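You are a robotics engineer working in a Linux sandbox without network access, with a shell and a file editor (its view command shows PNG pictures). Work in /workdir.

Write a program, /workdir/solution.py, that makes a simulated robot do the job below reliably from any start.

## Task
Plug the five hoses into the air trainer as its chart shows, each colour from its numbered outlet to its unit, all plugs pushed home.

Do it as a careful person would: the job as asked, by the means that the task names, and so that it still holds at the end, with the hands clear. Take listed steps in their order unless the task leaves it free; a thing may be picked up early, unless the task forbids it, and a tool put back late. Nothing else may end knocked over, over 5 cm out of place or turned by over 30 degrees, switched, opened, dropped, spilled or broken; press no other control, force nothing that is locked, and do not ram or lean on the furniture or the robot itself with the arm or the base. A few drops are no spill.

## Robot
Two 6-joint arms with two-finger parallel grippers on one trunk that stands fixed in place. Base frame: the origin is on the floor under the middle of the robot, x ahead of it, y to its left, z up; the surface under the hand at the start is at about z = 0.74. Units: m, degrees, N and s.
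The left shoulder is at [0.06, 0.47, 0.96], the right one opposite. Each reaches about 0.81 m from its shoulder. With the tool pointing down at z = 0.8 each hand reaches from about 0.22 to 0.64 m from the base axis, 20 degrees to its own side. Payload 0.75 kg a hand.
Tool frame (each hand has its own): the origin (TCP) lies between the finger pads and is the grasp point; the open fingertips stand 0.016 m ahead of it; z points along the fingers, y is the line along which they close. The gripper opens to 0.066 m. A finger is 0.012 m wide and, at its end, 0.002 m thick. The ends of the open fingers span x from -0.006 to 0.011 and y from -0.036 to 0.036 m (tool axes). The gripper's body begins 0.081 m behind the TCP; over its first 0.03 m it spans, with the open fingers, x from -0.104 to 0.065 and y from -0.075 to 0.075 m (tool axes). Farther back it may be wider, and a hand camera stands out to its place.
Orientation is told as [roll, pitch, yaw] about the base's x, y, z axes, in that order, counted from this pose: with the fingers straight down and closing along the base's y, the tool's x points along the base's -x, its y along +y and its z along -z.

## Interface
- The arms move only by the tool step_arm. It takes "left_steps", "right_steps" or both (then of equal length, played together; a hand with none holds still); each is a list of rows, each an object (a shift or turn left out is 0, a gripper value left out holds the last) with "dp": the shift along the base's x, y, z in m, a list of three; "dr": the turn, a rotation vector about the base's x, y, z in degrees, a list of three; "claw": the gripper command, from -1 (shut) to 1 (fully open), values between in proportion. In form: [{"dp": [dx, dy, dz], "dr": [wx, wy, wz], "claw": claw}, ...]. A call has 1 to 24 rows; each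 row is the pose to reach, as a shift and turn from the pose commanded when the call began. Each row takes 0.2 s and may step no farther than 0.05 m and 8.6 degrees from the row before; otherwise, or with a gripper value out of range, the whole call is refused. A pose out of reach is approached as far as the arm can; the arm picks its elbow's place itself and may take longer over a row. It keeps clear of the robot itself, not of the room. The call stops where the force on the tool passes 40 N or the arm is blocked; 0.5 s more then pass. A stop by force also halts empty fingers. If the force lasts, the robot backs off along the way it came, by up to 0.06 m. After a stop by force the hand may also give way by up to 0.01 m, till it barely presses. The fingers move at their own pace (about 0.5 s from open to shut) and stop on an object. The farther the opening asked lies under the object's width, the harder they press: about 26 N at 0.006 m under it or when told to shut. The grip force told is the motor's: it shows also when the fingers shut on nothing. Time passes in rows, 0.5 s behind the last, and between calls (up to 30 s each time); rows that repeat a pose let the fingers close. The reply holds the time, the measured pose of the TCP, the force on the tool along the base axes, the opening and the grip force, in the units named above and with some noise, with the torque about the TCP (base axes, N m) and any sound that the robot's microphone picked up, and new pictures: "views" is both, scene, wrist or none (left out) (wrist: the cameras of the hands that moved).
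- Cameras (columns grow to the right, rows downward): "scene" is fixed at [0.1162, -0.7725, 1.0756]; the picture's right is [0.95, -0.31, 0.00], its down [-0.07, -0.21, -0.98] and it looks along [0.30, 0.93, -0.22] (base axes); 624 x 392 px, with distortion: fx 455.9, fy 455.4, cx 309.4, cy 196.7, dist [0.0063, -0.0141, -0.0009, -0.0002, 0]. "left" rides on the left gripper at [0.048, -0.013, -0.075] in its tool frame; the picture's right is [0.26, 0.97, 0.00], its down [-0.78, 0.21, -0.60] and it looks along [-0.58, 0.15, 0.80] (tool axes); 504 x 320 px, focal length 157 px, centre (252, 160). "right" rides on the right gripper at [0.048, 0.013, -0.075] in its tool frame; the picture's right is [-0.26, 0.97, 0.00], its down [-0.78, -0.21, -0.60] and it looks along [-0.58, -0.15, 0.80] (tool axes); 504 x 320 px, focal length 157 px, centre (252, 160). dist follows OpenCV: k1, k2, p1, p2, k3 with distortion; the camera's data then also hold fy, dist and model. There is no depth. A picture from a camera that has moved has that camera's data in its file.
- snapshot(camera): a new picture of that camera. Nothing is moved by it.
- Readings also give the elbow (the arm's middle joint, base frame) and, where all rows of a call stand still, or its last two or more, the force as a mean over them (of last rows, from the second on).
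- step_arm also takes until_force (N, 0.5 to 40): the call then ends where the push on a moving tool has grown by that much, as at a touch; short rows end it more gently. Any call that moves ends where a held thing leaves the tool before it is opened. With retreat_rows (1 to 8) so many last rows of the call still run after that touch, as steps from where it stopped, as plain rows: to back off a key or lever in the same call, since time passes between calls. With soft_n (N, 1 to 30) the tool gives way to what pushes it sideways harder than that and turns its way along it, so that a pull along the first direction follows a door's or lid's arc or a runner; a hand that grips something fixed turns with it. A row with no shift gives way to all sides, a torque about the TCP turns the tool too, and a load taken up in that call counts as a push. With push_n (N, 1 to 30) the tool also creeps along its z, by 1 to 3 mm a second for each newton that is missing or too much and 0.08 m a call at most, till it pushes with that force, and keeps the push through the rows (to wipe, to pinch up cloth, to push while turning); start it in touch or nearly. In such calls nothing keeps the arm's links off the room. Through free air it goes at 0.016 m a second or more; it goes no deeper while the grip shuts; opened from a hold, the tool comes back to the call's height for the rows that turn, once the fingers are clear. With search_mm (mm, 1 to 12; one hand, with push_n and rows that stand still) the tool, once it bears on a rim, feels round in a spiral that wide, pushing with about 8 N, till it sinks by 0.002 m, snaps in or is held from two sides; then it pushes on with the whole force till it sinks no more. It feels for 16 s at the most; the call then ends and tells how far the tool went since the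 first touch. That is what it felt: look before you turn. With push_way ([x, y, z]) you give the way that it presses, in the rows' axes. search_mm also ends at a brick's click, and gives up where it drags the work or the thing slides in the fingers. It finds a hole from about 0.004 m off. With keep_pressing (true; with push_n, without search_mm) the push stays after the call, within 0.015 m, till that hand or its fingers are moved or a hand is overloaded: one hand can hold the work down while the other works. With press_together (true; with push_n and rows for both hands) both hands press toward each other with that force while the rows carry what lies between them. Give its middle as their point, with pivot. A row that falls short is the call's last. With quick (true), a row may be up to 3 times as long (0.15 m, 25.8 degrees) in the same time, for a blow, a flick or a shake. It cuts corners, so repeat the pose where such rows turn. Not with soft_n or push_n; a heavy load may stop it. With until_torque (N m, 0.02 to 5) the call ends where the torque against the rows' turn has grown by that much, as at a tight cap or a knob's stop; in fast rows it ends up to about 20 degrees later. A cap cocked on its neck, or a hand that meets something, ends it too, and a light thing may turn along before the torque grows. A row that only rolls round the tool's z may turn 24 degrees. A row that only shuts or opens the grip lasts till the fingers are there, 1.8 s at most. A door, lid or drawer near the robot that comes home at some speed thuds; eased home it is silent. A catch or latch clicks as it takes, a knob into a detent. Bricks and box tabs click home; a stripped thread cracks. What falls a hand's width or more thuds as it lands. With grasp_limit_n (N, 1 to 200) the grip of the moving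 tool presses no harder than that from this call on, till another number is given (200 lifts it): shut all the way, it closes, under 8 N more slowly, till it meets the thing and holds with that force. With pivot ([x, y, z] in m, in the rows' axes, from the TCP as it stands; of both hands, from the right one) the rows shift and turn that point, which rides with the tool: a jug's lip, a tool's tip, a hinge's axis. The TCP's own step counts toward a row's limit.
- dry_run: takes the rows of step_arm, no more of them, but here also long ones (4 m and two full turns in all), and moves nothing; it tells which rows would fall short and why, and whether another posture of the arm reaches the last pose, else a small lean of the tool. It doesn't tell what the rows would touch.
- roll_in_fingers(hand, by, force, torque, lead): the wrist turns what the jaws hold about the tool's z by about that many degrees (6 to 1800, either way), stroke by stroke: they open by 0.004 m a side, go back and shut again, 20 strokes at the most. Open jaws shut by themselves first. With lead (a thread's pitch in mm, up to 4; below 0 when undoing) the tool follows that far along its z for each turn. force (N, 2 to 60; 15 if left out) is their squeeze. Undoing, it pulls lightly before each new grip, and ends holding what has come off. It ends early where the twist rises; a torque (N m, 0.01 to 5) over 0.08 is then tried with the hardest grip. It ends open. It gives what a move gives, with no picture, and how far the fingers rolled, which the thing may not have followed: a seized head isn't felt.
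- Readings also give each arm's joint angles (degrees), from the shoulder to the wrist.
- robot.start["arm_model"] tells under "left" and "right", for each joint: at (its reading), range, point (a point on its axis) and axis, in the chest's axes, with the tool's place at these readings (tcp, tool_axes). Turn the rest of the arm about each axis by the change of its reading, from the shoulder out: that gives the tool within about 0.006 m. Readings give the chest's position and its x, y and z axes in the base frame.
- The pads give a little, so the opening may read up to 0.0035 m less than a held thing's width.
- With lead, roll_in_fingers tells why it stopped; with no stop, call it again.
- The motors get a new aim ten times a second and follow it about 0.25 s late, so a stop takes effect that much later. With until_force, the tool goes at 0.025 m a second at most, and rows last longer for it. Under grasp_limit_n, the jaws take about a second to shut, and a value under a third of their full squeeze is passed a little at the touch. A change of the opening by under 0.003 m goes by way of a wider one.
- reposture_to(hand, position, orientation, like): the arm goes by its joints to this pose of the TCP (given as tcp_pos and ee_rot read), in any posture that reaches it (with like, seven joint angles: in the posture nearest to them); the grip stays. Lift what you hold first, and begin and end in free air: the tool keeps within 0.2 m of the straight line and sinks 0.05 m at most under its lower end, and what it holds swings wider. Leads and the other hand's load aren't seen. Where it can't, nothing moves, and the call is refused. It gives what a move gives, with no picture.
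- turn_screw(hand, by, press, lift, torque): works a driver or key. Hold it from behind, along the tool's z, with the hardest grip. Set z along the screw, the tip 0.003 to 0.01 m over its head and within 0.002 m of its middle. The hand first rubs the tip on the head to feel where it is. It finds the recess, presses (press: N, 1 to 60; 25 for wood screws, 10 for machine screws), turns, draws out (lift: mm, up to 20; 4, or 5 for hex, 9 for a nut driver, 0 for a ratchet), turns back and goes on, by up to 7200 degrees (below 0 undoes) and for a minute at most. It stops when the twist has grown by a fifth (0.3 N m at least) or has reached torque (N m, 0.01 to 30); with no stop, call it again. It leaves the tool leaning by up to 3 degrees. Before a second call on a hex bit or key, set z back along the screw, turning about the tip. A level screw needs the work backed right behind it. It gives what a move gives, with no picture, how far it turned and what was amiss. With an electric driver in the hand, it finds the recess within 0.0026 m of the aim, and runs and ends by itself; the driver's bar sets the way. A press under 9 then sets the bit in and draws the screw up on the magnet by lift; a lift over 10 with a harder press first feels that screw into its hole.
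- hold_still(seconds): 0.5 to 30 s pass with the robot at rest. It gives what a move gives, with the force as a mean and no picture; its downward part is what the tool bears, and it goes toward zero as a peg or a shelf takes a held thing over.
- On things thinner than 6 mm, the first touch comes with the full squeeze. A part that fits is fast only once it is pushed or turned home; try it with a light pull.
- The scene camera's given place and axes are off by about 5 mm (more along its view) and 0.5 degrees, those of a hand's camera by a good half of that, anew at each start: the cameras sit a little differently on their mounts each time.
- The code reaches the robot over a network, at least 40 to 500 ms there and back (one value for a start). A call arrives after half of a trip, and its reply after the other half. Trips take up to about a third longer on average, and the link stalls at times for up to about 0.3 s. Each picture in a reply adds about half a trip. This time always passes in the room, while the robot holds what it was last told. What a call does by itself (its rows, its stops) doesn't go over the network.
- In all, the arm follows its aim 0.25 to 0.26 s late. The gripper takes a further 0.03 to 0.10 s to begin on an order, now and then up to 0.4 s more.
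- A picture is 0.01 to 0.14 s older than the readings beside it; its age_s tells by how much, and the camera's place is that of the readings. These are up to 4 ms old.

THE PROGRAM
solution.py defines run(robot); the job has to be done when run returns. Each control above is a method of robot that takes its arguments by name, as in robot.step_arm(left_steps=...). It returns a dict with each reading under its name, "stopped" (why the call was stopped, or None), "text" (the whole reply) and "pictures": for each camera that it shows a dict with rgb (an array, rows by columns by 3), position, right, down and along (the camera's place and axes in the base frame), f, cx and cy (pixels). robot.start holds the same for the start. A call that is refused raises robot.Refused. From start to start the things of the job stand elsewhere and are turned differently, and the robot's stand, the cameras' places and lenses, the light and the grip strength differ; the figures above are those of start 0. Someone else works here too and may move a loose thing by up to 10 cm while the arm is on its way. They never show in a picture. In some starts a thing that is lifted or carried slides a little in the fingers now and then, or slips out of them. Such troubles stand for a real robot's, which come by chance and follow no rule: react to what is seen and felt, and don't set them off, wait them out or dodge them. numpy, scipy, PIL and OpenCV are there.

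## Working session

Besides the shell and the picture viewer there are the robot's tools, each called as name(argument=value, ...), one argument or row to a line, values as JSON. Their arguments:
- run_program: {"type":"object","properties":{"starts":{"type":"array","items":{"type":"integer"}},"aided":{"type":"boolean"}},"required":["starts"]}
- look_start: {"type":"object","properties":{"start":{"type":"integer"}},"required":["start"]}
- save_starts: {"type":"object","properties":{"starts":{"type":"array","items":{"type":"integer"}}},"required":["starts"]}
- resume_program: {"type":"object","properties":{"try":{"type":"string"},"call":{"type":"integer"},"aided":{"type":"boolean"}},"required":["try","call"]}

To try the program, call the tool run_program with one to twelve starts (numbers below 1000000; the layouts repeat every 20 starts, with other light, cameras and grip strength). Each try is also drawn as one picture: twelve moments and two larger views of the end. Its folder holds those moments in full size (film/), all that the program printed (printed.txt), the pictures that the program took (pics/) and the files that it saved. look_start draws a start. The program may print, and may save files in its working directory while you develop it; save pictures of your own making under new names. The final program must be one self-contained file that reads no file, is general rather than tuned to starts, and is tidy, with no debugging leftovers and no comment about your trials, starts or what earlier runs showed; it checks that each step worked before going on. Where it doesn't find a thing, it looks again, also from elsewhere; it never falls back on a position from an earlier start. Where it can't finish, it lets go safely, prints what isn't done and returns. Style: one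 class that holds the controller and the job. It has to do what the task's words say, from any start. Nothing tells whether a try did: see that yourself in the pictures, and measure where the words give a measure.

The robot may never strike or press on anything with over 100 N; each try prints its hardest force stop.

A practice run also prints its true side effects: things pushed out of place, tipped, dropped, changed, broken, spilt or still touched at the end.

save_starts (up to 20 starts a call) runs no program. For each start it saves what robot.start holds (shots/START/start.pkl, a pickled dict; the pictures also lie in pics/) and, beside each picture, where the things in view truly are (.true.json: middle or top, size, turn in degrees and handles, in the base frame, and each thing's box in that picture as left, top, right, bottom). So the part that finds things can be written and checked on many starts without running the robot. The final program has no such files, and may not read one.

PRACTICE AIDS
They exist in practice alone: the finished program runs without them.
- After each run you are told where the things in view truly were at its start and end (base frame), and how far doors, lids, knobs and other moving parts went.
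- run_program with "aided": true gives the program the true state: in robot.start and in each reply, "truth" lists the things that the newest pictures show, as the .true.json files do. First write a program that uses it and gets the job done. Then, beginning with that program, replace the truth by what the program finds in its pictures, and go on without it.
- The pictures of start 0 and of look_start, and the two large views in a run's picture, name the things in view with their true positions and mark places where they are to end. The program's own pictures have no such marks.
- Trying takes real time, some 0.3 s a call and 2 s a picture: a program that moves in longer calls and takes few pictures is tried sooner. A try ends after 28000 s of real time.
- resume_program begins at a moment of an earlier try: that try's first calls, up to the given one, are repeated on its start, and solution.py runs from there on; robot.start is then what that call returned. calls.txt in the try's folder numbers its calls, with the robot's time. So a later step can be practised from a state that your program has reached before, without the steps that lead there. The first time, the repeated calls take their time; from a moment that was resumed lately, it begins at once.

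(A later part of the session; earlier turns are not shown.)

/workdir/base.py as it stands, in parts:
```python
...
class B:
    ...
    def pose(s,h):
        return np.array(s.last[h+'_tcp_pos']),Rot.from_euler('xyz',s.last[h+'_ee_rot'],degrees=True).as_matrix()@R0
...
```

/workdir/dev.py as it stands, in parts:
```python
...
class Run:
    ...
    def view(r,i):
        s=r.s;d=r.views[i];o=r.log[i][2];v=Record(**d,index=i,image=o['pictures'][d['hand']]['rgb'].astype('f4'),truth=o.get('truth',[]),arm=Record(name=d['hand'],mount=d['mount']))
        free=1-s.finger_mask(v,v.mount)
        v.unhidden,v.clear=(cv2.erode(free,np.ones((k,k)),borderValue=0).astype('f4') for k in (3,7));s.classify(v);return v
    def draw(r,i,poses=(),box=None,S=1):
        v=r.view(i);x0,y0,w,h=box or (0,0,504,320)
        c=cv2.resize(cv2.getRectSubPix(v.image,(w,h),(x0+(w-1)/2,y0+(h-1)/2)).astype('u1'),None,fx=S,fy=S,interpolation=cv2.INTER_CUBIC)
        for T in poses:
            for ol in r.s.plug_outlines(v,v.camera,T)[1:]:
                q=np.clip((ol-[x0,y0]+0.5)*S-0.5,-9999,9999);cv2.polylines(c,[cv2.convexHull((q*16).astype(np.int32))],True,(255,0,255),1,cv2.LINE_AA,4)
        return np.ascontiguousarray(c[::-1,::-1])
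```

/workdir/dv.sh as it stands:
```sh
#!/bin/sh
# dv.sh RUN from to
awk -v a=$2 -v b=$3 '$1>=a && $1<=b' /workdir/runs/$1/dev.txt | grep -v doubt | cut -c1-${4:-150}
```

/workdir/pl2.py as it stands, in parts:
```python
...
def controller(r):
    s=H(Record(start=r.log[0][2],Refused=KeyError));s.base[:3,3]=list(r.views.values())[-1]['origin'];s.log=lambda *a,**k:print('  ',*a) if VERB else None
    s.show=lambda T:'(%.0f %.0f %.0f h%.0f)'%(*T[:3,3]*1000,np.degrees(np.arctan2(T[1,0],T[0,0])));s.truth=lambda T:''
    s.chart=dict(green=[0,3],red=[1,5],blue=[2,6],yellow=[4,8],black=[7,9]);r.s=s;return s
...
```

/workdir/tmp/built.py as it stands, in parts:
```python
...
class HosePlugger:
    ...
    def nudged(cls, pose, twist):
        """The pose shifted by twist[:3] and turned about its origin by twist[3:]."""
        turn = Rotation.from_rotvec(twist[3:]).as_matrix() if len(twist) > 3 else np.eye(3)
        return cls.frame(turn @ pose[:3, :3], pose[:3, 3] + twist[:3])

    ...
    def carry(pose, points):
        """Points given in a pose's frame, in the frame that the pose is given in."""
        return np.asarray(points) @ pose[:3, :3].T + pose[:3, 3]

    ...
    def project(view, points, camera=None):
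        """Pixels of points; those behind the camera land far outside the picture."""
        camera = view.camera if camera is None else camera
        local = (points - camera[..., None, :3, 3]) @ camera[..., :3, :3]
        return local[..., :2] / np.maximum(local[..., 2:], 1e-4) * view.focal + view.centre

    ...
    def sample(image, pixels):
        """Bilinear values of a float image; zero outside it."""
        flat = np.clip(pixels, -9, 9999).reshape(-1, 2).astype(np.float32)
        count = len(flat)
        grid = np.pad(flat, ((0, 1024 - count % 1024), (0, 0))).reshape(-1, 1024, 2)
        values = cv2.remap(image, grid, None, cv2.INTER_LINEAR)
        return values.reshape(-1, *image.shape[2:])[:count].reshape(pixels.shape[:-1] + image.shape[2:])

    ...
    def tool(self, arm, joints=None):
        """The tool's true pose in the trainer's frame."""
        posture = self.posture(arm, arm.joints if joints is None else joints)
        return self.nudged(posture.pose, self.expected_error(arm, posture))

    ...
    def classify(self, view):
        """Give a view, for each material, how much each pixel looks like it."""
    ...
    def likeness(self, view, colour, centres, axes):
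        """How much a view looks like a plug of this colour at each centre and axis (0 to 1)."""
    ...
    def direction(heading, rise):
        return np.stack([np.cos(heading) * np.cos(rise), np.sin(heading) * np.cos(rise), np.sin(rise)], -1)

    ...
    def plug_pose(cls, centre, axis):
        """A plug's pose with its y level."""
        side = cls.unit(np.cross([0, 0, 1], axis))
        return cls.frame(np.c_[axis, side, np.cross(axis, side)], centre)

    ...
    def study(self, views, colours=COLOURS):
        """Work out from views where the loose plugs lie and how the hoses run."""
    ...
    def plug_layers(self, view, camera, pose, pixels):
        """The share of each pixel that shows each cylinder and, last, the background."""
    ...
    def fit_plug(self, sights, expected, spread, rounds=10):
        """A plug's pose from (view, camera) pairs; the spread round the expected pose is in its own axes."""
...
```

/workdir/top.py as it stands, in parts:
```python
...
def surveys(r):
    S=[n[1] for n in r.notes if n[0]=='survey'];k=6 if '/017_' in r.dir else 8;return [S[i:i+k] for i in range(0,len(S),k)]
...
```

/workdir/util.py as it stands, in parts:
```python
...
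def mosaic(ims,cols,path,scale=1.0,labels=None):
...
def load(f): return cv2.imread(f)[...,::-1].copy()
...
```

```bash
cd /workdir
cat > mkhold.py <<'E'
from dev import *
import re
out=[]
for R in sys.argv[1:]:
  for d in sorted(glob.glob('runs/%s_*'%R)):
    if not os.path.exists(d+'/log.pkl'): continue
    r=Run(d[5:]);c=None
    for l in open(d+'/dev.txt'):
        w=l.split()
        if len(w)>2 and w[1]=='TAKE': c=w[2]
        if len(w)>2 and w[1]=='hold' and 'true' in l:
            i=int(w[0]);P=[[float(x) for x in re.findall(r'-?[\d.]+',g)] for g in re.findall(r'\((.*?)\)',l)]
            if abs((P[2][3]+180)%360-180)>100: P[2][3]-=180
            T=[H.plug_pose(np.array(p[:3])/1000,H.direction(np.radians(p[3]),np.radians(p[4]))) for p in P]
            v=r.view(i);v.image=v.image.astype('u1');v.unhidden=v.unhidden.astype('u1');v.clear=v.clear.astype('u1');del v.shows,v.truth
            out.append((d[5:],i,c,v,np.linalg.inv(v.tool)@T[0],np.linalg.inv(v.tool)@T[2]))
pickle.dump(out,open('tmp/holds.pkl','wb'));print(len(out))
E
python mkhold.py 019 020
cat > hold4.py <<'E'
from dev import *
s=H.__new__(H);D=pickle.load(open('tmp/holds.pkl','rb'));rows=[]
pit=lambda v,T:np.degrees(np.arcsin((v.tool@T)[2,0]))
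for n,i,c,v0,E,T in D:
    v=Record(**vars(v0));v.image=v.image.astype('f4');v.unhidden=v.unhidden.astype('f4');v.clear=v.clear.astype('f4');s.classify(v)
    a=s.fit_plug([(v,v.mount)],E,[0.001,0.0004,0.0004,0.001,0.05,0.02]);b=s.fit_plug([(v,v.mount)],E,[0.001,0.0004,0.001,0.001,0.3,0.02],20)
    lk=lambda P:s.likeness(v,c,(v.tool@P)[None,:3,3],(v.tool@P)[None,:3,0])[0]
    tz=lambda P:(s.carry(v.tool@P,s.TIP)-s.carry(v.tool@T,s.TIP))[2]*1000
    rows.append((n,i,c,pit(v,T),pit(v,a),pit(v,b),tz(E),tz(a),tz(b),lk(E),lk(a),lk(b),lk(T),v.opening*1000))
A=np.array([r[3:] for r in rows]);ok=abs(A[:,0])<7
print('typical',ok.sum(),'tip z rms exp/narrow/wide',A[ok,3:6].std(0),A[ok,3:6].mean(0),'wide pitch err',(A[ok,2]-A[ok,0]).std(),'likeness min',np.sort(A[ok,7])[:6])
for r in rows:
    if abs(r[3])>=7 or abs(r[5])>=8 or abs(r[7])>2 or r[10]<.3: print('%s %d %s'%r[:3],' '.join('%6.2f'%x for x in r[3:]))
E
python hold4.py
```

```text
184
typical 178 tip z rms exp/narrow/wide [1.0944 0.8926 0.9039] [-0.2353 -0.1831 -0.277 ] wide pitch err 1.2992838715618495 likeness min [0.0772 0.0913 0.099  0.1098 0.1145 0.1156]
019_start12 123 black   2.00   1.19   1.63  -0.11  -0.03  -0.46   0.24   0.26   0.28   0.28  13.50
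019_start12 173 yellow   4.00   1.39   0.96  -2.01  -0.88  -0.69   0.27   0.29   0.28   0.26  13.50
019_start12 372 blue   2.00   1.79   1.79  -0.61   0.31   0.35   0.18   0.18   0.18   0.15  13.50
019_start12 419 green  -1.00  -0.73  -0.63   0.75   0.21  -0.00   0.15   0.19   0.19   0.16  13.50
019_start12 465 green   4.00   0.22   1.31   0.19  -0.61  -0.83   0.27   0.20   0.20   0.25  13.50
019_start12 537 red   7.00   4.36   7.04  -1.07   0.46   0.63   0.32   0.26   0.26   0.28  13.50
019_start12 590 red   5.00   2.67   3.17  -0.77   0.43   0.49   0.23   0.24   0.24   0.20  13.50
019_start13 64 black   2.00   0.98   1.07  -1.91  -1.48  -1.50   0.24   0.24   0.24   0.26  13.70
019_start13 115 black   1.00   0.44   0.56   0.85   0.75   0.52   0.21   0.21   0.20   0.18  13.70
019_start13 166 green  -1.00  -0.88  -0.85   0.25  -0.23  -0.27   0.16   0.17   0.17   0.18  13.70
019_start13 222 green  -1.00   2.16   0.55   1.05   1.75   0.04   0.16   0.17   0.18   0.20  13.70
019_start13 274 blue   1.00   0.90   1.78  -0.25  -0.06  -0.34   0.23   0.25   0.24   0.22  13.70
019_start13 327 blue  -0.00  -0.08  -0.06   0.10   0.04   0.03   0.22   0.20   0.20   0.24  13.70
019_start13 392 yellow   2.00   2.07   1.95  -1.41  -0.25  -0.24   0.14   0.15   0.15   0.16  13.70
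019_start13 471 yellow   1.00   1.02   0.87  -0.95  -0.12  -0.07   0.15   0.12   0.12   0.10  13.70
019_start13 523 red  -0.00  -0.18   0.03   0.30   0.01  -0.17   0.19   0.18   0.19   0.19  13.70
019_start13 575 red  -0.00  -0.33  -0.34  -0.20  -0.37  -0.37   0.22   0.19   0.19   0.25  13.70
019_start14 70 black  -0.00   0.49   0.31  -1.10  -0.50  -0.28   0.08   0.14   0.14   0.12  13.30
019_start14 193 yellow   1.00   0.16   0.19  -0.95  -0.87  -0.87   0.22   0.25   0.25   0.26  13.40
019_start14 294 blue  -0.00  -0.40  -0.04  -0.30  -0.68  -0.77   0.26   0.30   0.30   0.35  13.40
019_start14 343 blue   2.00   1.37   1.42  -0.81  -0.18  -0.18   0.24   0.23   0.23   0.25  13.40
019_start14 396 red   2.00   1.84   1.26  -2.11  -0.95  -0.87   0.15   0.18   0.18   0.16  13.40
019_start14 445 red   1.00   0.48   0.48  -0.05   0.18   0.19   0.19   0.19   0.19   0.18  13.40
019_start14 496 green  -2.00  -2.99  -2.65   0.71  -1.33  -2.04   0.20   0.21   0.21   0.21  13.60
019_start14 550 green   2.00  -0.05  -0.06  -1.31  -1.34  -1.34   0.13   0.12   0.12   0.12  13.40
019_start2 67 blue   1.00   0.37   0.33  -0.55  -0.31  -0.25   0.23   0.29   0.29   0.31  13.60
019_start2 123 blue   2.00   1.61   1.72  -0.41   0.33   0.32   0.17   0.18   0.18   0.21  13.30
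019_start2 175 red  -4.00  -3.72  -4.32   1.01  -0.85  -1.24   0.17   0.16   0.16   0.18  13.60
019_start2 244 red   1.00   1.83   1.75  -0.45   0.60   0.71   0.16   0.16   0.16   0.15  13.60
019_start2 399 yellow   3.00   0.05  -0.02  -1.66  -1.58  -1.56   0.19   0.18   0.18   0.21  13.60
019_start2 504 yellow  -2.00  -1.35  -1.23   0.61  -0.24  -0.36   0.23   0.22   0.22   0.21  13.60
019_start2 563 green   2.00   0.57   0.20  -1.01  -0.22   0.07   0.14   0.22   0.20   0.23  13.60
019_start2 616 black  -0.00   0.26  -0.07  -0.20   0.18   0.33   0.14   0.18   0.18   0.20  13.60
019_start2 698 black   0.00  -0.11   0.05   0.40  -0.09  -0.28   0.07   0.08   0.08   0.09  13.60
019_start2 750 black   0.00  -0.20  -0.16  -0.50  -0.67  -0.72   0.10   0.19   0.19   0.22  13.60
019_start5 67 black  -1.00  -3.94  -4.00   0.45  -1.68  -1.92   0.24   0.22   0.22   0.24  13.70
019_start5 122 black  -1.00  -0.36  -0.17   1.05   0.35  -0.07   0.19   0.15   0.15   0.17  13.40
019_start5 169 yellow   2.00   1.65   1.53  -1.81  -0.77  -0.63   0.16   0.19   0.19   0.24  13.40
019_start5 220 yellow   2.00   0.94   1.05  -0.51  -0.14  -0.21   0.29   0.29   0.30   0.34  13.70
019_start5 269 blue   1.00   0.74   0.94  -1.05  -0.85  -0.95   0.27   0.29   0.28   0.29  13.40
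019_start5 320 blue   1.00   0.95   0.98  -0.25   0.19   0.21   0.23   0.25   0.25   0.23  13.40
019_start5 370 green   1.00   1.13   1.21  -0.55   0.02   0.07   0.22   0.26   0.26   0.23  13.70
019_start5 421 green  13.00   8.69  11.85  -5.75  -1.71  -0.63   0.26   0.31   0.34   0.39  13.40
019_start5 458 green   6.00   4.06   4.63  -1.52  -0.10  -0.34   0.25   0.21   0.22   0.24  13.40
019_start5 512 red   1.00   1.17   1.33  -0.75  -0.21  -0.20   0.22   0.22   0.22   0.23  13.70
019_start5 565 red   1.00   0.99   1.24  -0.65  -0.31  -0.38   0.20   0.19   0.20   0.20  13.70
019_start6 66 black  -0.00   0.13   0.39  -0.00  -0.39  -0.76   0.18   0.16   0.17   0.17  13.60
019_start6 119 black   0.00   0.57   1.16   0.80   0.43  -0.13   0.15   0.16   0.17   0.13  13.60
019_start6 167 blue   0.00   1.11   1.39  -0.70  -0.48  -0.61   0.20   0.24   0.24   0.23  13.60
019_start6 218 blue   2.00   1.94   2.07  -0.81  -0.00  -0.09   0.18   0.21   0.21   0.16  13.30
019_start6 279 yellow   1.00  -0.90  -1.33  -1.35  -1.44  -1.34   0.20   0.22   0.22   0.22  13.60
019_start6 382 yellow  -1.00   2.46   6.52  -0.25   0.47   0.87   0.16   0.15   0.14   0.28  13.60
019_start6 493 green   0.00   0.47   0.63   0.00  -0.04  -0.18   0.18   0.17   0.17   0.17  13.60
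019_start6 545 green   1.00   1.88   2.18  -0.65   0.01  -0.14   0.17   0.20   0.20   0.19  13.60
019_start6 594 red   2.00   2.04   2.15  -1.01  -0.13  -0.13   0.14   0.14   0.14   0.14  13.60
019_start6 651 red  -0.00   1.06   0.43   1.10   2.34   2.69   0.11   0.17   0.17   0.17  13.30
019_start7 65 black   2.00   1.14   1.09  -1.21  -0.55  -0.40   0.23   0.24   0.24   0.26  13.70
019_start7 119 black   0.00  -0.06   0.32   1.00   0.59   0.22   0.24   0.26   0.26   0.21  13.50
019_start7 170 blue   1.00   0.66   0.86   0.15   0.31   0.23   0.18   0.19   0.19   0.18  13.50
019_start7 226 blue   8.00   6.22   7.07  -2.52   0.11  -0.05   0.34   0.44   0.46   0.44  14.40
019_start7 300 yellow   1.00   1.14   1.30  -0.65  -0.27  -0.30   0.23   0.20   0.20   0.22  13.50
019_start7 353 yellow   0.00   1.18   1.18  -0.40   0.29   0.39   0.20   0.26   0.26   0.24  13.50
019_start7 406 red   3.00  -1.21  -1.33  -0.96  -1.36  -1.31   0.17   0.16   0.16   0.15  13.70
019_start7 463 red  -0.00   0.14  -0.59  -1.60  -0.67  -0.39   0.09   0.11   0.11   0.17  13.50
019_start7 525 green  -1.00  -0.17  -0.07   0.75   0.40  -0.04   0.35   0.28   0.30   0.32  13.50
019_start7 668 green   2.00   1.55   1.76  -0.11   0.43   0.32   0.27   0.26   0.27   0.23  13.70
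019_start9 65 green   0.00   0.48   0.63  -0.30  -0.14  -0.19   0.17   0.19   0.19   0.17  13.80
019_start9 119 green   1.00   0.17   0.27   0.05  -0.04  -0.14   0.20   0.21   0.22   0.23  13.80
019_start9 172 blue   1.00  -0.15   0.07  -0.05  -0.35  -0.50   0.29   0.29   0.29   0.30  13.80
019_start9 224 blue   2.00   1.70   1.94  -0.61  -0.05  -0.17   0.20   0.20   0.20   0.22  13.50
019_start9 272 yellow   3.00  -0.14  -0.08  -0.96  -1.14  -1.17   0.25   0.25   0.25   0.18  13.80
019_start9 323 yellow   3.00   0.76   1.07  -1.26  -1.00  -0.99   0.28   0.27   0.27   0.25  13.80
019_start9 401 black   0.00  -0.89  -0.69   0.40  -0.21  -0.36   0.20   0.19   0.19   0.20  13.80
019_start9 454 black   3.00   2.23   2.45   0.14   0.44   0.03   0.26   0.18   0.17   0.14  13.80
019_start9 503 red   1.00   0.77   1.04   0.35   0.46   0.34   0.18   0.15   0.15   0.22  13.80
019_start9 556 red   2.00   1.21   1.65  -0.11   0.20  -0.01   0.22   0.20   0.20   0.21  13.50
020_start1 66 green   1.00   0.23   0.08  -0.75  -0.40  -0.27   0.13   0.17   0.17   0.16  13.40
020_start1 170 blue   4.00   3.38   3.81  -1.21   0.01  -0.15   0.19   0.17   0.17   0.18  13.40
020_start1 219 blue  21.00   2.64   4.01  -8.02  -6.77  -6.44   0.46   0.55   0.54   0.70  13.70
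020_start1 279 blue   1.00   0.58   0.90   0.15   0.17  -0.04   0.24   0.23   0.23   0.27  13.40
020_start1 331 yellow   3.00  -0.53   0.43  -0.16  -0.59  -0.51   0.24   0.21   0.20   0.21  13.70
020_start1 448 yellow  83.00   4.54   9.29 -32.51 -30.10 -27.58   0.22   0.23   0.30   0.54  13.70
020_start10 67 blue   1.00   1.67   1.61  -0.95  -0.01   0.04   0.16   0.18   0.18   0.19  13.40
020_start10 116 blue  -0.00   0.95   0.65  -0.30   0.58   0.77   0.11   0.15   0.15   0.14  13.40
020_start10 169 yellow  -5.00  -5.49  -5.98   2.01  -0.46  -0.92   0.15   0.18   0.19   0.17  13.40
020_start10 319 black  -1.00  -0.20   0.17   0.65   0.10  -0.26   0.22   0.21   0.21   0.20  13.40
020_start10 376 black   0.00  -0.49  -0.34   0.50  -0.14  -0.37   0.21   0.18   0.18   0.22  13.60
020_start10 425 green   1.00   0.98   0.93  -0.55   0.06   0.16   0.17   0.20   0.20   0.15  13.40
020_start10 506 green   2.00   1.52   1.61  -0.71   0.03   0.06   0.15   0.16   0.15   0.15  13.40
020_start10 556 red   1.00   1.46   2.05  -0.65  -0.20  -0.26   0.17   0.18   0.18   0.18  13.40
020_start10 611 red   1.00  -1.17  -1.33  -0.45  -0.91  -0.89   0.22   0.26   0.25   0.23  13.40
020_start11 65 black  -1.00   0.91   1.09   0.55   0.38  -0.27   0.17   0.18   0.18   0.16  13.60
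020_start11 115 black   1.00   0.57   0.89  -0.05  -0.46  -0.72   0.17   0.17   0.17   0.17  13.60
020_start11 168 green   4.00   3.70   3.48  -2.81  -0.66  -0.55   0.16   0.16   0.15   0.24  13.60
020_start11 216 green   4.00   3.15   3.87  -1.31  -0.16  -0.40   0.26   0.26   0.25   0.26  13.60
020_start11 267 yellow   1.00  -1.78  -1.77  -0.15  -1.04  -1.07   0.23   0.22   0.22   0.22  13.60
020_start11 317 yellow  -1.00  -2.30  -1.94   0.35  -1.02  -1.18   0.28   0.30   0.30   0.24  13.60
020_start11 372 blue  -0.00  -0.67  -0.34   0.00  -0.63  -0.85   0.25   0.24   0.24   0.26  13.60
020_start11 426 blue   1.00   0.66   0.69   0.45   0.80   0.82   0.18   0.20   0.20   0.25  13.60
020_start11 509 red  -4.00  -4.47  -5.57   1.91  -0.62  -1.35   0.31   0.29   0.30   0.22  13.60
020_start11 560 red  -1.00  -1.48  -1.44   0.35  -0.46  -0.55   0.23   0.17   0.17   0.28  13.60
020_start15 67 black  -0.00  -3.02  -3.32  -0.40  -1.77  -1.78   0.21   0.22   0.21   0.24  13.70
020_start15 175 black   1.00   0.54   0.57  -1.35  -1.08  -1.05   0.15   0.17   0.17   0.20  13.70
020_start15 227 yellow   2.00   1.65   1.61  -1.11  -0.19  -0.10   0.17   0.17   0.17   0.15  13.70
020_start15 277 yellow   3.00   1.71   1.55  -0.76   0.24   0.38   0.16   0.20   0.20   0.21  13.80
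020_start15 331 blue   1.00   1.36   1.78  -1.05  -0.64  -0.76   0.18   0.18   0.18   0.18  13.70
020_start15 386 blue   1.00   0.88   0.89  -0.15   0.29   0.31   0.17   0.19   0.19   0.25  13.80
020_start15 437 green  -2.00  -2.06  -2.02   1.11  -0.05  -0.24   0.15   0.17   0.17   0.17  13.70
020_start15 488 green  -3.00  -3.08  -3.20   1.36  -0.12  -0.19   0.15   0.19   0.19   0.19  13.70
020_start15 538 red   0.00   0.77   0.73  -0.70  -0.21  -0.13   0.13   0.18   0.18   0.18  13.70
020_start15 594 red  -4.00  -3.39  -3.35   2.61   0.82   0.66   0.16   0.14   0.15   0.13  13.70
020_start16 65 black  -1.00  -0.18   0.08   0.15  -0.33  -0.80   0.15   0.17   0.17   0.14  13.60
020_start16 150 black   0.00   0.01   0.03  -0.20  -0.26  -0.30   0.10   0.14   0.14   0.16  13.60
020_start16 202 yellow   0.00  -3.09  -3.31  -0.30  -1.62  -1.56   0.21   0.23   0.23   0.22  13.60
020_start16 314 green   0.00   0.36   0.63   0.10  -0.08  -0.34   0.14   0.15   0.16   0.14  13.60
020_start16 378 green   1.00   0.48   0.39  -0.05   0.38   0.47   0.11   0.13   0.13   0.13  13.60
020_start16 438 blue   1.00   1.10   1.20   0.05   0.43   0.35   0.20   0.19   0.19   0.17  13.60
020_start16 493 blue   0.00  -0.32  -0.17   0.90   0.53   0.39   0.21   0.16   0.17   0.17  13.60
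020_start16 541 red   4.00   2.50   3.88  -1.81  -0.67  -0.37   0.17   0.17   0.18   0.17  13.60
020_start16 599 red   1.00   1.21   1.19  -0.95  -0.25  -0.19   0.20   0.21   0.20   0.24  13.60
020_start17 66 green  -0.00   0.06   0.23   0.10  -0.17  -0.33   0.11   0.12   0.12   0.13  13.40
020_start17 153 green  -1.00  -0.86  -0.43   0.05  -0.77  -1.13   0.10   0.10   0.10   0.10  13.40
020_start17 208 yellow   2.00   2.25   2.17  -0.71   0.49   0.61   0.16   0.15   0.15   0.14  13.40
020_start17 259 yellow   0.00   0.40   0.55   0.20   0.19   0.08   0.14   0.15   0.15   0.16  13.40
020_start17 313 blue   1.00   0.52   0.78   0.50  -0.08  -0.35   0.19   0.15   0.15   0.16  13.40
020_start17 368 blue   1.00   1.21   1.23   0.25   0.83   0.84   0.10   0.09   0.09   0.11  13.40
020_start17 496 red  -5.00  -4.99  -5.95   2.47   0.69   0.81   0.10   0.13   0.13   0.12  13.60
020_start17 573 black   0.00   0.61   0.69   0.00   0.17   0.09   0.10   0.13   0.13   0.13  13.40
020_start17 705 black   3.00   2.67   3.27  -1.56  -0.51  -0.77   0.11   0.19   0.19   0.20  13.60
020_start18 65 black   1.00   0.97   1.14  -0.55  -0.31  -0.45   0.15   0.16   0.16   0.16  13.70
020_start18 112 black   3.00   0.92   3.55  -1.56  -1.61  -1.66   0.26   0.25   0.27   0.27  13.70
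020_start18 162 blue  -1.00   0.22   0.62   0.75   0.30   0.02   0.18   0.22   0.22   0.19  13.70
020_start18 217 blue   1.00   0.95   1.29   0.45   0.51   0.36   0.30   0.26   0.26   0.26  13.70
020_start18 267 yellow  -0.00  -1.97  -2.22  -0.10  -0.81  -0.72   0.19   0.24   0.24   0.23  13.70
020_start18 324 yellow  17.00   6.14   6.77  -5.70  -2.72  -2.39   0.25   0.37   0.39   0.52  13.70
020_start18 413 green   2.00   1.58   1.35  -1.21  -0.25  -0.10   0.19   0.21   0.21   0.22  13.70
020_start18 467 green   0.00   0.30   0.34  -0.20  -0.11  -0.13   0.16   0.21   0.21   0.20  13.70
020_start18 517 red -19.00  -1.29  -3.73   9.66   9.15   8.42   0.16   0.16   0.16   0.14  13.70
020_start18 599 red  -2.00  -4.21  -3.03   1.51  -0.75  -0.88   0.30   0.27   0.26   0.36  13.70
020_start18 683 red   1.00   1.05   1.23  -0.45  -0.17  -0.25   0.21   0.25   0.25   0.23  13.30
020_start18 839 green   1.00   2.80   3.54  -2.05  -0.75  -0.58   0.17   0.22   0.22   0.20  13.70
020_start19 67 black   1.00  -1.91  -1.88  -0.05  -1.32  -1.77   0.27   0.26   0.25   0.27  13.40
020_start19 120 black  -0.00   0.53   0.77  -0.30  -0.23  -0.44   0.16   0.17   0.17   0.20  13.70
020_start19 174 yellow   2.00  -0.46  -0.17   0.79   0.25   0.11   0.28   0.28   0.28   0.24  13.40
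020_start19 279 blue  -0.00  -0.17  -0.21  -0.40  -0.41  -0.38   0.17   0.19   0.19   0.20  13.40
020_start19 335 blue  -1.00  -1.08  -1.14   0.25  -0.26  -0.23   0.18   0.18   0.18   0.19  13.40
020_start19 385 green  -1.00   0.55   0.72   0.45   0.27  -0.44   0.29   0.29   0.29   0.28  13.70
020_start19 436 green   6.00   5.45   5.76  -2.22   0.15   0.16   0.28   0.26   0.26   0.27  13.40
020_start19 487 red   1.00   1.15   1.48  -0.55  -0.23  -0.34   0.18   0.18   0.18   0.18  13.40
020_start19 544 red   0.00  -0.10   0.22   0.00  -0.39  -0.52   0.22   0.21   0.20   0.18  13.40
020_start4 66 black   0.00  -0.45   0.80   0.30  -0.22  -0.84   0.21   0.24   0.21   0.20  13.40
020_start4 148 black  -0.00  -0.90  -0.95  -0.40  -0.80  -0.82   0.15   0.18   0.18   0.18  13.40
020_start4 196 yellow  -1.00  -2.95  -3.22   0.75  -0.25  -0.07   0.17   0.27   0.27   0.18  13.40
020_start4 467 green   0.00  -0.22  -0.42  -0.70  -0.54  -0.33   0.15   0.18   0.18   0.19  13.40
020_start4 519 green  -2.00  -2.90  -2.94   1.21  -0.30  -0.40   0.13   0.18   0.18   0.15  13.40
020_start4 571 red   1.00   1.96   2.27   7.65   8.28   7.99   0.24   0.26   0.26   0.27  12.50
020_start4 609 red   1.00   0.58   0.62  -1.25  -0.97  -0.97   0.14   0.17   0.17   0.20  13.40
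020_start4 793 blue   0.00  -0.04   0.08   0.20   0.01  -0.03   0.14   0.14   0.14   0.14  13.40
020_start4 904 blue  -0.00   0.51   0.94   0.60   0.45  -0.00   0.26   0.26   0.27   0.32  13.40
020_start8 66 black   2.00   1.26   1.36  -0.81  -0.26  -0.27   0.11   0.11   0.11   0.11  13.40
020_start8 115 black   0.00  -1.58   1.41  -0.80  -1.93  -1.78   0.24   0.27   0.26   0.26  13.40
020_start8 175 yellow  -1.00   0.27   1.17   0.75   0.40   0.16   0.18   0.17   0.19   0.15  13.40
020_start8 229 yellow   1.00   0.68   0.47  -0.05   0.60   0.74   0.13   0.19   0.19   0.17  13.40
020_start8 279 blue   0.00   0.58   1.27   0.80   0.51   0.08   0.20   0.21   0.23   0.24  13.40
020_start8 327 blue   2.00   1.45   1.56  -0.61  -0.01  -0.05   0.20   0.17   0.17   0.17  13.40
020_start8 457 green  -2.00  -1.86  -1.73   1.11  -0.04  -0.16   0.15   0.16   0.16   0.17  13.40
020_start8 508 red  -2.00  -1.49  -1.17   1.41   0.30   0.10   0.16   0.13   0.13   0.13  13.40
020_start8 557 red  -3.00  -2.88  -3.37   1.16  -0.22  -0.29   0.13   0.12   0.13   0.15  13.40
```

```bash
cd /workdir && cat > hold4.py <<'E'
from dev import *
s=H.__new__(H);D=pickle.load(open('tmp/holds.pkl','rb'));rows=[]
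pit=lambda v,T:np.degrees(np.arcsin((v.tool@T)[2,0]))
PS=np.arange(-30,91,5)
for n,i,c,v0,E,T in D:
    v=Record(**vars(v0));v.image=v.image.astype('f4');v.unhidden=v.unhidden.astype('f4');v.clear=v.clear.astype('f4');s.classify(v)
    Ps=[s.nudged(E,np.array([0,0,0,0,-np.radians(p),0])) for p in PS];W=np.array([v.tool@P for P in Ps])
    lk=s.likeness(v,c,W[:,:3,3],W[:,:3,0])
    px=s.project(v,E[None,:3,3],v.mount)+np.mgrid[-45:46,-45:46].T
    own,br=s.sample(v.shows[c],px),s.sample(v.shows['brass'],px);un=s.sample(v.unhidden,px)
    L=[s.plug_layers(v,v.mount,P,px) for P in Ps]
    sc=np.array([(l[2]*(own-.45*un)).sum() for l in L]);sc2=sc+np.array([(l[1]*(br-.3*un)).sum() for l in L])
    rows.append((n,i,c,pit(v,T),PS[lk.argmax()],lk.max(),lk[6],PS[sc.argmax()],sc.max()-sc[6],PS[sc2.argmax()],sc2.max()-sc2[6]))
A=np.array([r[3:] for r in rows]);ok=abs(A[:,0])<7
for k in (1,2,4,5,6,7): print(k,np.percentile(A[ok,k],[0,2,10,50,90,98,100]).round(2))
for r in rows:
    if abs(r[3])>=7: print('%s %d %s'%r[:3],' '.join('%6.2f'%x for x in r[3:]))
E
python hold4.py
```

```text
1 [-30. -30. -25. -10.  85.  90.  90.]
2 [0.14 0.16 0.19 0.26 0.33 0.37 0.4 ]
4 [-25. -10.  -5.  -5.   0.   5.  15.]
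5 [ 0.    0.    0.    1.51  9.56 14.99 21.05]
6 [-25. -10.  -5.   0.   5.   5.  90.]
7 [ 0.    0.    0.    0.   12.75 23.21 39.88]
019_start5 421 green  13.00  15.00   0.35   0.26   5.00  15.90  10.00  55.30
019_start7 226 blue   8.00  15.00   0.50   0.34   5.00   5.47   5.00  18.65
020_start1 219 blue  21.00  20.00   0.63   0.46  15.00  20.66  15.00  80.09
020_start1 448 yellow  83.00  85.00   0.44   0.22  40.00  95.39  35.00 149.14
020_start18 324 yellow  17.00  15.00   0.54   0.25  25.00  33.78  30.00 110.90
020_start18 517 red -19.00 -20.00   0.19   0.16 -20.00  90.97 -20.00 113.95
```

```bash
cd /workdir && sh dv.sh 020_start1 453 466 120; sh dv.sh 020_start1 226 234 120; cat src/25_gp.py | sed -n 1,96p; cat pl4.py; cat edit.py
```

```text
453   aimed 0 [-2.14  0.15 -0.24] [-3.  -1.5  1.4]
454     push 1 [   2.23 -152.01   48.57] [-3.67 -1.38  0.98] 0.0137 False 
455     push 3 [   5.8  -153.74   48.97] [-6.2  -1.97  0.98] 0.0137 False 
456     push 5 [   6.64 -152.45   47.84] [-8.75 -1.6   0.92] 0.0137 False 
457     push 7 [   7.37 -151.86   48.3 ] [-10.38  -1.61  -0.44] 0.0137 False 
458     push 9 [   8.07 -151.94   48.5 ] [-9.96  0.99 -0.01] 0.0137 False 
459     push 11 [  12.5  -153.11   49.42] [-11.58  -0.2   -0.35] 0.0137 False 
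460     push 13 [  17.09 -153.94   49.13] [-15.44  -2.08   0.26] 0.0137 False 
461     push 15 [  20.08 -153.42   47.63] [-17.55  -2.47   0.51] 0.0137 False 
226   aimed -8 [-3.14  1.3  -2.97] [ 1.2 -1.1  1.4]
227     push 1 [ -0.89 -36.3   46.3 ] [-7.24  6.59  0.48] 0.0137 False 
228     push 3 [ -1.05 -36.99  47.43] [-1.12 -3.31 -2.88] 0.0137 False 
229     push 5 [ -1.1  -37.01  47.7 ] [-1.22 -5.9  -3.68] 0.0137 False 
230     push 7 [ -0.97 -37.15  47.95] [-6.59 -1.23 -2.84] 0.0137 False 
231     push 9 [ -0.96 -37.59  48.37] [-6.17 -4.11 -2.51] 0.0137 False 
232     push 11 [ -0.98 -37.38  48.63] [-9.83 -2.32 -4.41] 0.0137 False 
234 face 0.0137 (-25.2 -37.4 51.7 h0 p-1) (-24.0 -37.8 48.1 h1 p20) true(-24.9 -37.0 49.3 h3 p18)
    # ---------------------------------------------- correcting the pose readings

    def posture(self, arm, joints):
        """What the error of a pose reading depends on: joint offsets, sag and the arm's stand."""
        pose, jacobian = self.forward(arm, joints)
        pose = self.base @ pose
        jacobian = np.kron(np.eye(2), self.base[:3, :3]) @ jacobian
        stand = np.eye(6)
        stand[:3, 3:] = np.cross(np.eye(3), pose[:3, 3]).T
        basis = np.hstack([jacobian * [0.008, 0.003, 0.005, 0.03, 0.025, 0.045],
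                           jacobian[:, 1:3] * jacobian[2, 1:3] * 0.005,
                           stand * [0.007, 0.007, 0.005, 0.003, 0.003, 0.02],
                           np.vstack([np.zeros((3, 3)), pose[:3, :3]]) * 0.002])
        return Record(joints=joints, pose=pose, basis=basis)

    @staticmethod
    def error_covariance(these, those):
        """How the reading errors of two lists of postures go together."""
        apart = ((np.array([p.joints for p in these])[:, None] - [p.joints for p in those]) ** 2).sum(-1)
        alike = np.exp(-apart / 2) + 0.3 * np.exp(-apart / 0.05)
        return (np.vstack([p.basis for p in these]) @ np.vstack([p.basis for p in those]).T
                + np.kron(alike, np.diag([0.0004 ** 2] * 3 + [0.0016 ** 2] * 3)))

    def learn_error(self, arm, posture, error, information):
        """Add a measured reading error to the arm's Gaussian-process model."""
        posture.error = error
        posture.noise = np.linalg.inv(information + np.eye(6)) + np.diag([1e-4 ** 2] * 3 + [7e-4 ** 2] * 3)
        arm.fixes = arm.fixes[:6] + arm.fixes[6:][-30:] + [posture]
        gram = self.error_covariance(arm.fixes, arm.fixes)
        for index, fix in enumerate(arm.fixes):
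            gram[6 * index:6 * index + 6, 6 * index:6 * index + 6] += fix.noise
        arm.gram = gram
        arm.weights = np.linalg.solve(gram, np.concatenate([fix.error for fix in arm.fixes]))

    def expected_error(self, arm, posture):
        return self.error_covariance([posture], arm.fixes) @ arm.weights if arm.fixes else np.zeros(6)

    def tool(self, arm, joints=None):
        """The tool's true pose in the trainer's frame."""
        posture = self.posture(arm, arm.joints if joints is None else joints)
        return self.nudged(posture.pose, self.expected_error(arm, posture))

    def joints_for(self, arm, pose, joints, rounds=3):
        """Joint angles near the given ones that truly put the tool at a pose; None if out of reach."""
        for _ in range(rounds):
            aim = self.forward(arm, joints)[0] @ np.linalg.inv(self.tool(arm, joints)) @ pose
            joints, reached = self.inverse(arm, aim, joints)
        return joints if reached else None

    def posture_for(self, arm, pose):
        """Joint angles for a pose with the elbow up and the wrist bent down; None if there are none."""
        joints, reached = self.inverse(arm, np.linalg.inv(self.base) @ pose, arm.home_joints)
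        if not reached:
            return None
        if joints[4] < 0:
            joints = joints * [1, 1, 1, 1, -1, 1] + [0, 0, 0, np.pi, 0, np.pi]
        joints = self.joints_for(arm, pose, (joints + np.pi) % (2 * np.pi) - np.pi, 2)
        if joints is None or joints[4] < 0.12 or joints[2] < 0.35:
            return None
        return joints if np.all((joints > arm.limits[:, 0] + 0.1) & (joints < arm.limits[:, 1] - 0.04)) else None

    def locate(self, view):
        """Give a view its true camera pose, and learn from it."""
        arm = view.arm
        posture = self.posture(arm, view.joints)
        covariance = self.error_covariance([posture], [posture])
        if arm.fixes:
            shared = self.error_covariance([posture], arm.fixes)
            covariance = covariance - shared @ np.linalg.solve(arm.gram, shared.T)
        covariance = covariance + covariance.T + np.diag([3e-4 ** 2] * 3 + [1.5e-3 ** 2] * 3)
        tool = self.tool(arm, view.joints)
        unsure = np.trace(covariance[:3, :3]) > 0.002 ** 2 or np.trace(covariance[3:, 3:]) > 0.012 ** 2
        fit = self.fit_trainer(view, tool, covariance,
                               self.search_trainer(view, tool, covariance) if unsure else np.zeros(6))
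        view.located = fit is not None and fit.matched >= (100 if unsure else 30) and fit.share > 0.45
        if view.located:
            change = np.linalg.solve(fit.information + 0.01 * np.linalg.inv(covariance), fit.pull)
            self.learn_error(arm, posture, self.twist(posture.pose, self.nudged(tool, change)), fit.information)
        view.tool = self.tool(arm, view.joints)
        view.camera = view.tool @ arm.mount
        return view

    def photograph(self, arm):
        picture = self.robot.snapshot(camera=arm.name)["pictures"][arm.name]
        view = Record(arm=arm, image=picture["rgb"].astype(np.float32), focal=picture["f"],
                      centre=np.array([picture["cx"], picture["cy"]]) - 0.5,
                      joints=arm.joints, opening=arm.opening)
        free = 1 - self.finger_mask(view, arm.mount)
        view.unhidden, view.clear = (
            cv2.erode(free, np.ones((size, size)), borderValue=0).astype(np.float32) for size in (3, 7))
        return view

    def look(self, arm):
        view = self.locate(self.photograph(arm))
        self.classify(view)
        return view
"order the planner would take from the first survey (no physics)"
from pl2 import *
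for d in sys.argv[1:]:
    r=Run(d);s=controller(r);s.study([r.view(i) for i in surveys(r)[0]]);out=[]
    while s.plugs:
        g=s.choose()
        if not g: out.append('None');break
        c=g.plug.colour;out.append('%s%d%s(%.0f+%.0f)'%(c,g.plug.socket,'T' if g.pull is not None else 'r' if g.socket is None else '',s.drawback(g.plug),g.cost));s.plugs=[p for p in s.plugs if p.colour!=c];del s.hoses[c];s.plugged.update({k:c for k in s.chart[c]})
    print(d,' '.join(out))
def sub(p,*pairs):
    p='/workdir/'+p;t=open(p).read()
    for a,b in zip(pairs[::2],pairs[1::2]):
        assert t.count(a)==1,(p,t.count(a),a);t=t.replace(a,b)
    open(p,'w').write(t)
def method(name,text):
    "replace a method (with decorators) anywhere in src"
    import glob,re
    for p in glob.glob('/workdir/src/*.py'):
        t=open(p).read();m=re.search(r'(    @\w+\n)?    def %s\(.*?(?=\n\n    (def|@|#)|\n*\Z)'%name,t,re.S)
        if m:
            open(p,'w').write((t[:m.start()]+text.strip('\n')+t[m.end():]).replace('\n\n\n\n','\n\n'));return
    raise KeyError(name)
```

```bash
cd /workdir && cat pl2.py pl3.py; cat > t1.py <<'E'
from pl2 import *
r=Run('020_start1');s=controller(r);I=[x for x in surveys(r) if x[-1]<=524][-1];s.plugged=r.views[524]['plugged'];s.study([r.view(i) for i in I]);p=[p for p in s.plugs if p.colour=='yellow'][0]
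print(p.pose[:3,3],p.score);v=r.view(524);s.study(s.views+[v],['yellow']);q=[p for p in s.plugs if p.colour=='yellow'][0];print(q.pose[:3,3],q.score)
mosaic([r.draw(524,[p.pose,q.pose],(150,50,200,120),4)],1,'tmp/m.png',1,[524])
E
python t1.py
```

```text
"pl2.py RUN start:call[:views] -> study + choose offline, overlay"
from det2 import *
def controller(r):
    s=H(Record(start=r.log[0][2],Refused=KeyError));s.base[:3,3]=list(r.views.values())[-1]['origin'];s.log=lambda *a,**k:print('  ',*a) if VERB else None
    s.show=lambda T:'(%.0f %.0f %.0f h%.0f)'%(*T[:3,3]*1000,np.degrees(np.arctan2(T[1,0],T[0,0])));s.truth=lambda T:''
    s.chart=dict(green=[0,3],red=[1,5],blue=[2,6],yellow=[4,8],black=[7,9]);r.s=s;return s
VERB=os.environ.get('V')
def drawgrip(r,v,im,g,S=1.4):
    s=r.s;im=np.ascontiguousarray(im[::-1,::-1]);f=lambda p:tuple(np.clip((s.project(v,np.array([p]))[0]+.5)*S,-9999,9999).astype(int))
    for sg in(-1,1): cv2.line(im,f(s.carry(g.pose,[-.003,sg*g.opening/2,.012])),f(s.carry(g.pose,[.009,sg*g.opening/2,.012])),(255,128,0),2)
    if g.pull is not None: cv2.arrowedLine(im,f(s.carry(g.pose,s.PINCH)),f(s.carry(g.pose,s.PINCH)+g.pull),(255,128,0),2)
    return np.ascontiguousarray(im[::-1,::-1])
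if __name__=='__main__':
  np.set_printoptions(precision=2);ims=[];L=[];R={}
  for a in sys.argv[2:]:
    n,k,ks=(a+':').split(':')[:3]
    if n not in R: R={n:Run(sys.argv[1]+'_start'+n)};controller(R[n])
    r=R[n];s=r.s;I=[x for x in surveys(r) if x[0]<=int(k)][-1];V=[r.view(i) for i in I];s.plugged=V[0].plugged
    t0=time.time();s.study(V);t1=time.time();g=s.choose()
    print(a,'%.1fs %.1fs'%(t1-t0,time.time()-t1),g and (g.plug.colour,g.plug.socket,g.arm.name,'cost %.1f'%g.cost,getattr(g,'socket','tug'),s.show(g.plug.pose)))
    for j in ks:
        im=overlay(r,V[int(j)],s.plugs,{c:h[:,:3] for c,h in s.hoses.items()});ims.append(drawgrip(r,V[int(j)],im,g) if g else im);L.append('%s %d'%(n,I[int(j)]))
  if ims: mosaic(ims,2,'tmp/m.png',1,L)
"all surveys of runs: detection error, lengths, plan"
from pl2 import *
for n in sys.argv[1:]:
    n,*lim=n.split(':');r=Run(n);s=controller(r);out=[];Ln=[];last=None
    for I in surveys(r)[:int(lim[0]) if lim else 99]:
        if r.views[I[0]]['plugged']==last and not lim: continue
        V=[r.view(i) for i in I];s.plugged=last=V[0].plugged;s.study(V);g=s.choose();T=truths(r,I);Ln+=[len(h)-1 for h in s.hoses.values()]
        bad=['%s(%.2f d%.0f)'%(p.colour,p.score,d) for p in s.plugs for d in [min([np.linalg.norm(p.pose[:3,3]+.002*p.pose[:3,0]-t[1]) for t in T if t[0]==p.colour],default=1)*1000] if d>7 or p.score<.3]
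        out.append('%d:%s%s'%(I[0],g and '%s%d%s %.1f'%(g.plug.colour,g.plug.socket,'-TUG' if g.pull is not None else '-relay' if g.socket is None else '',g.cost),' !'+','.join(bad) if bad else ''))
    print(n,np.percentile(Ln,[5,25,50,75,95])*7.5,'; '.join(out),flush=True)
[-0.2405 -0.0084  0.012 ] 0.8332514158408203
[-0.3064 -0.1238  0.0064] 0.0
```

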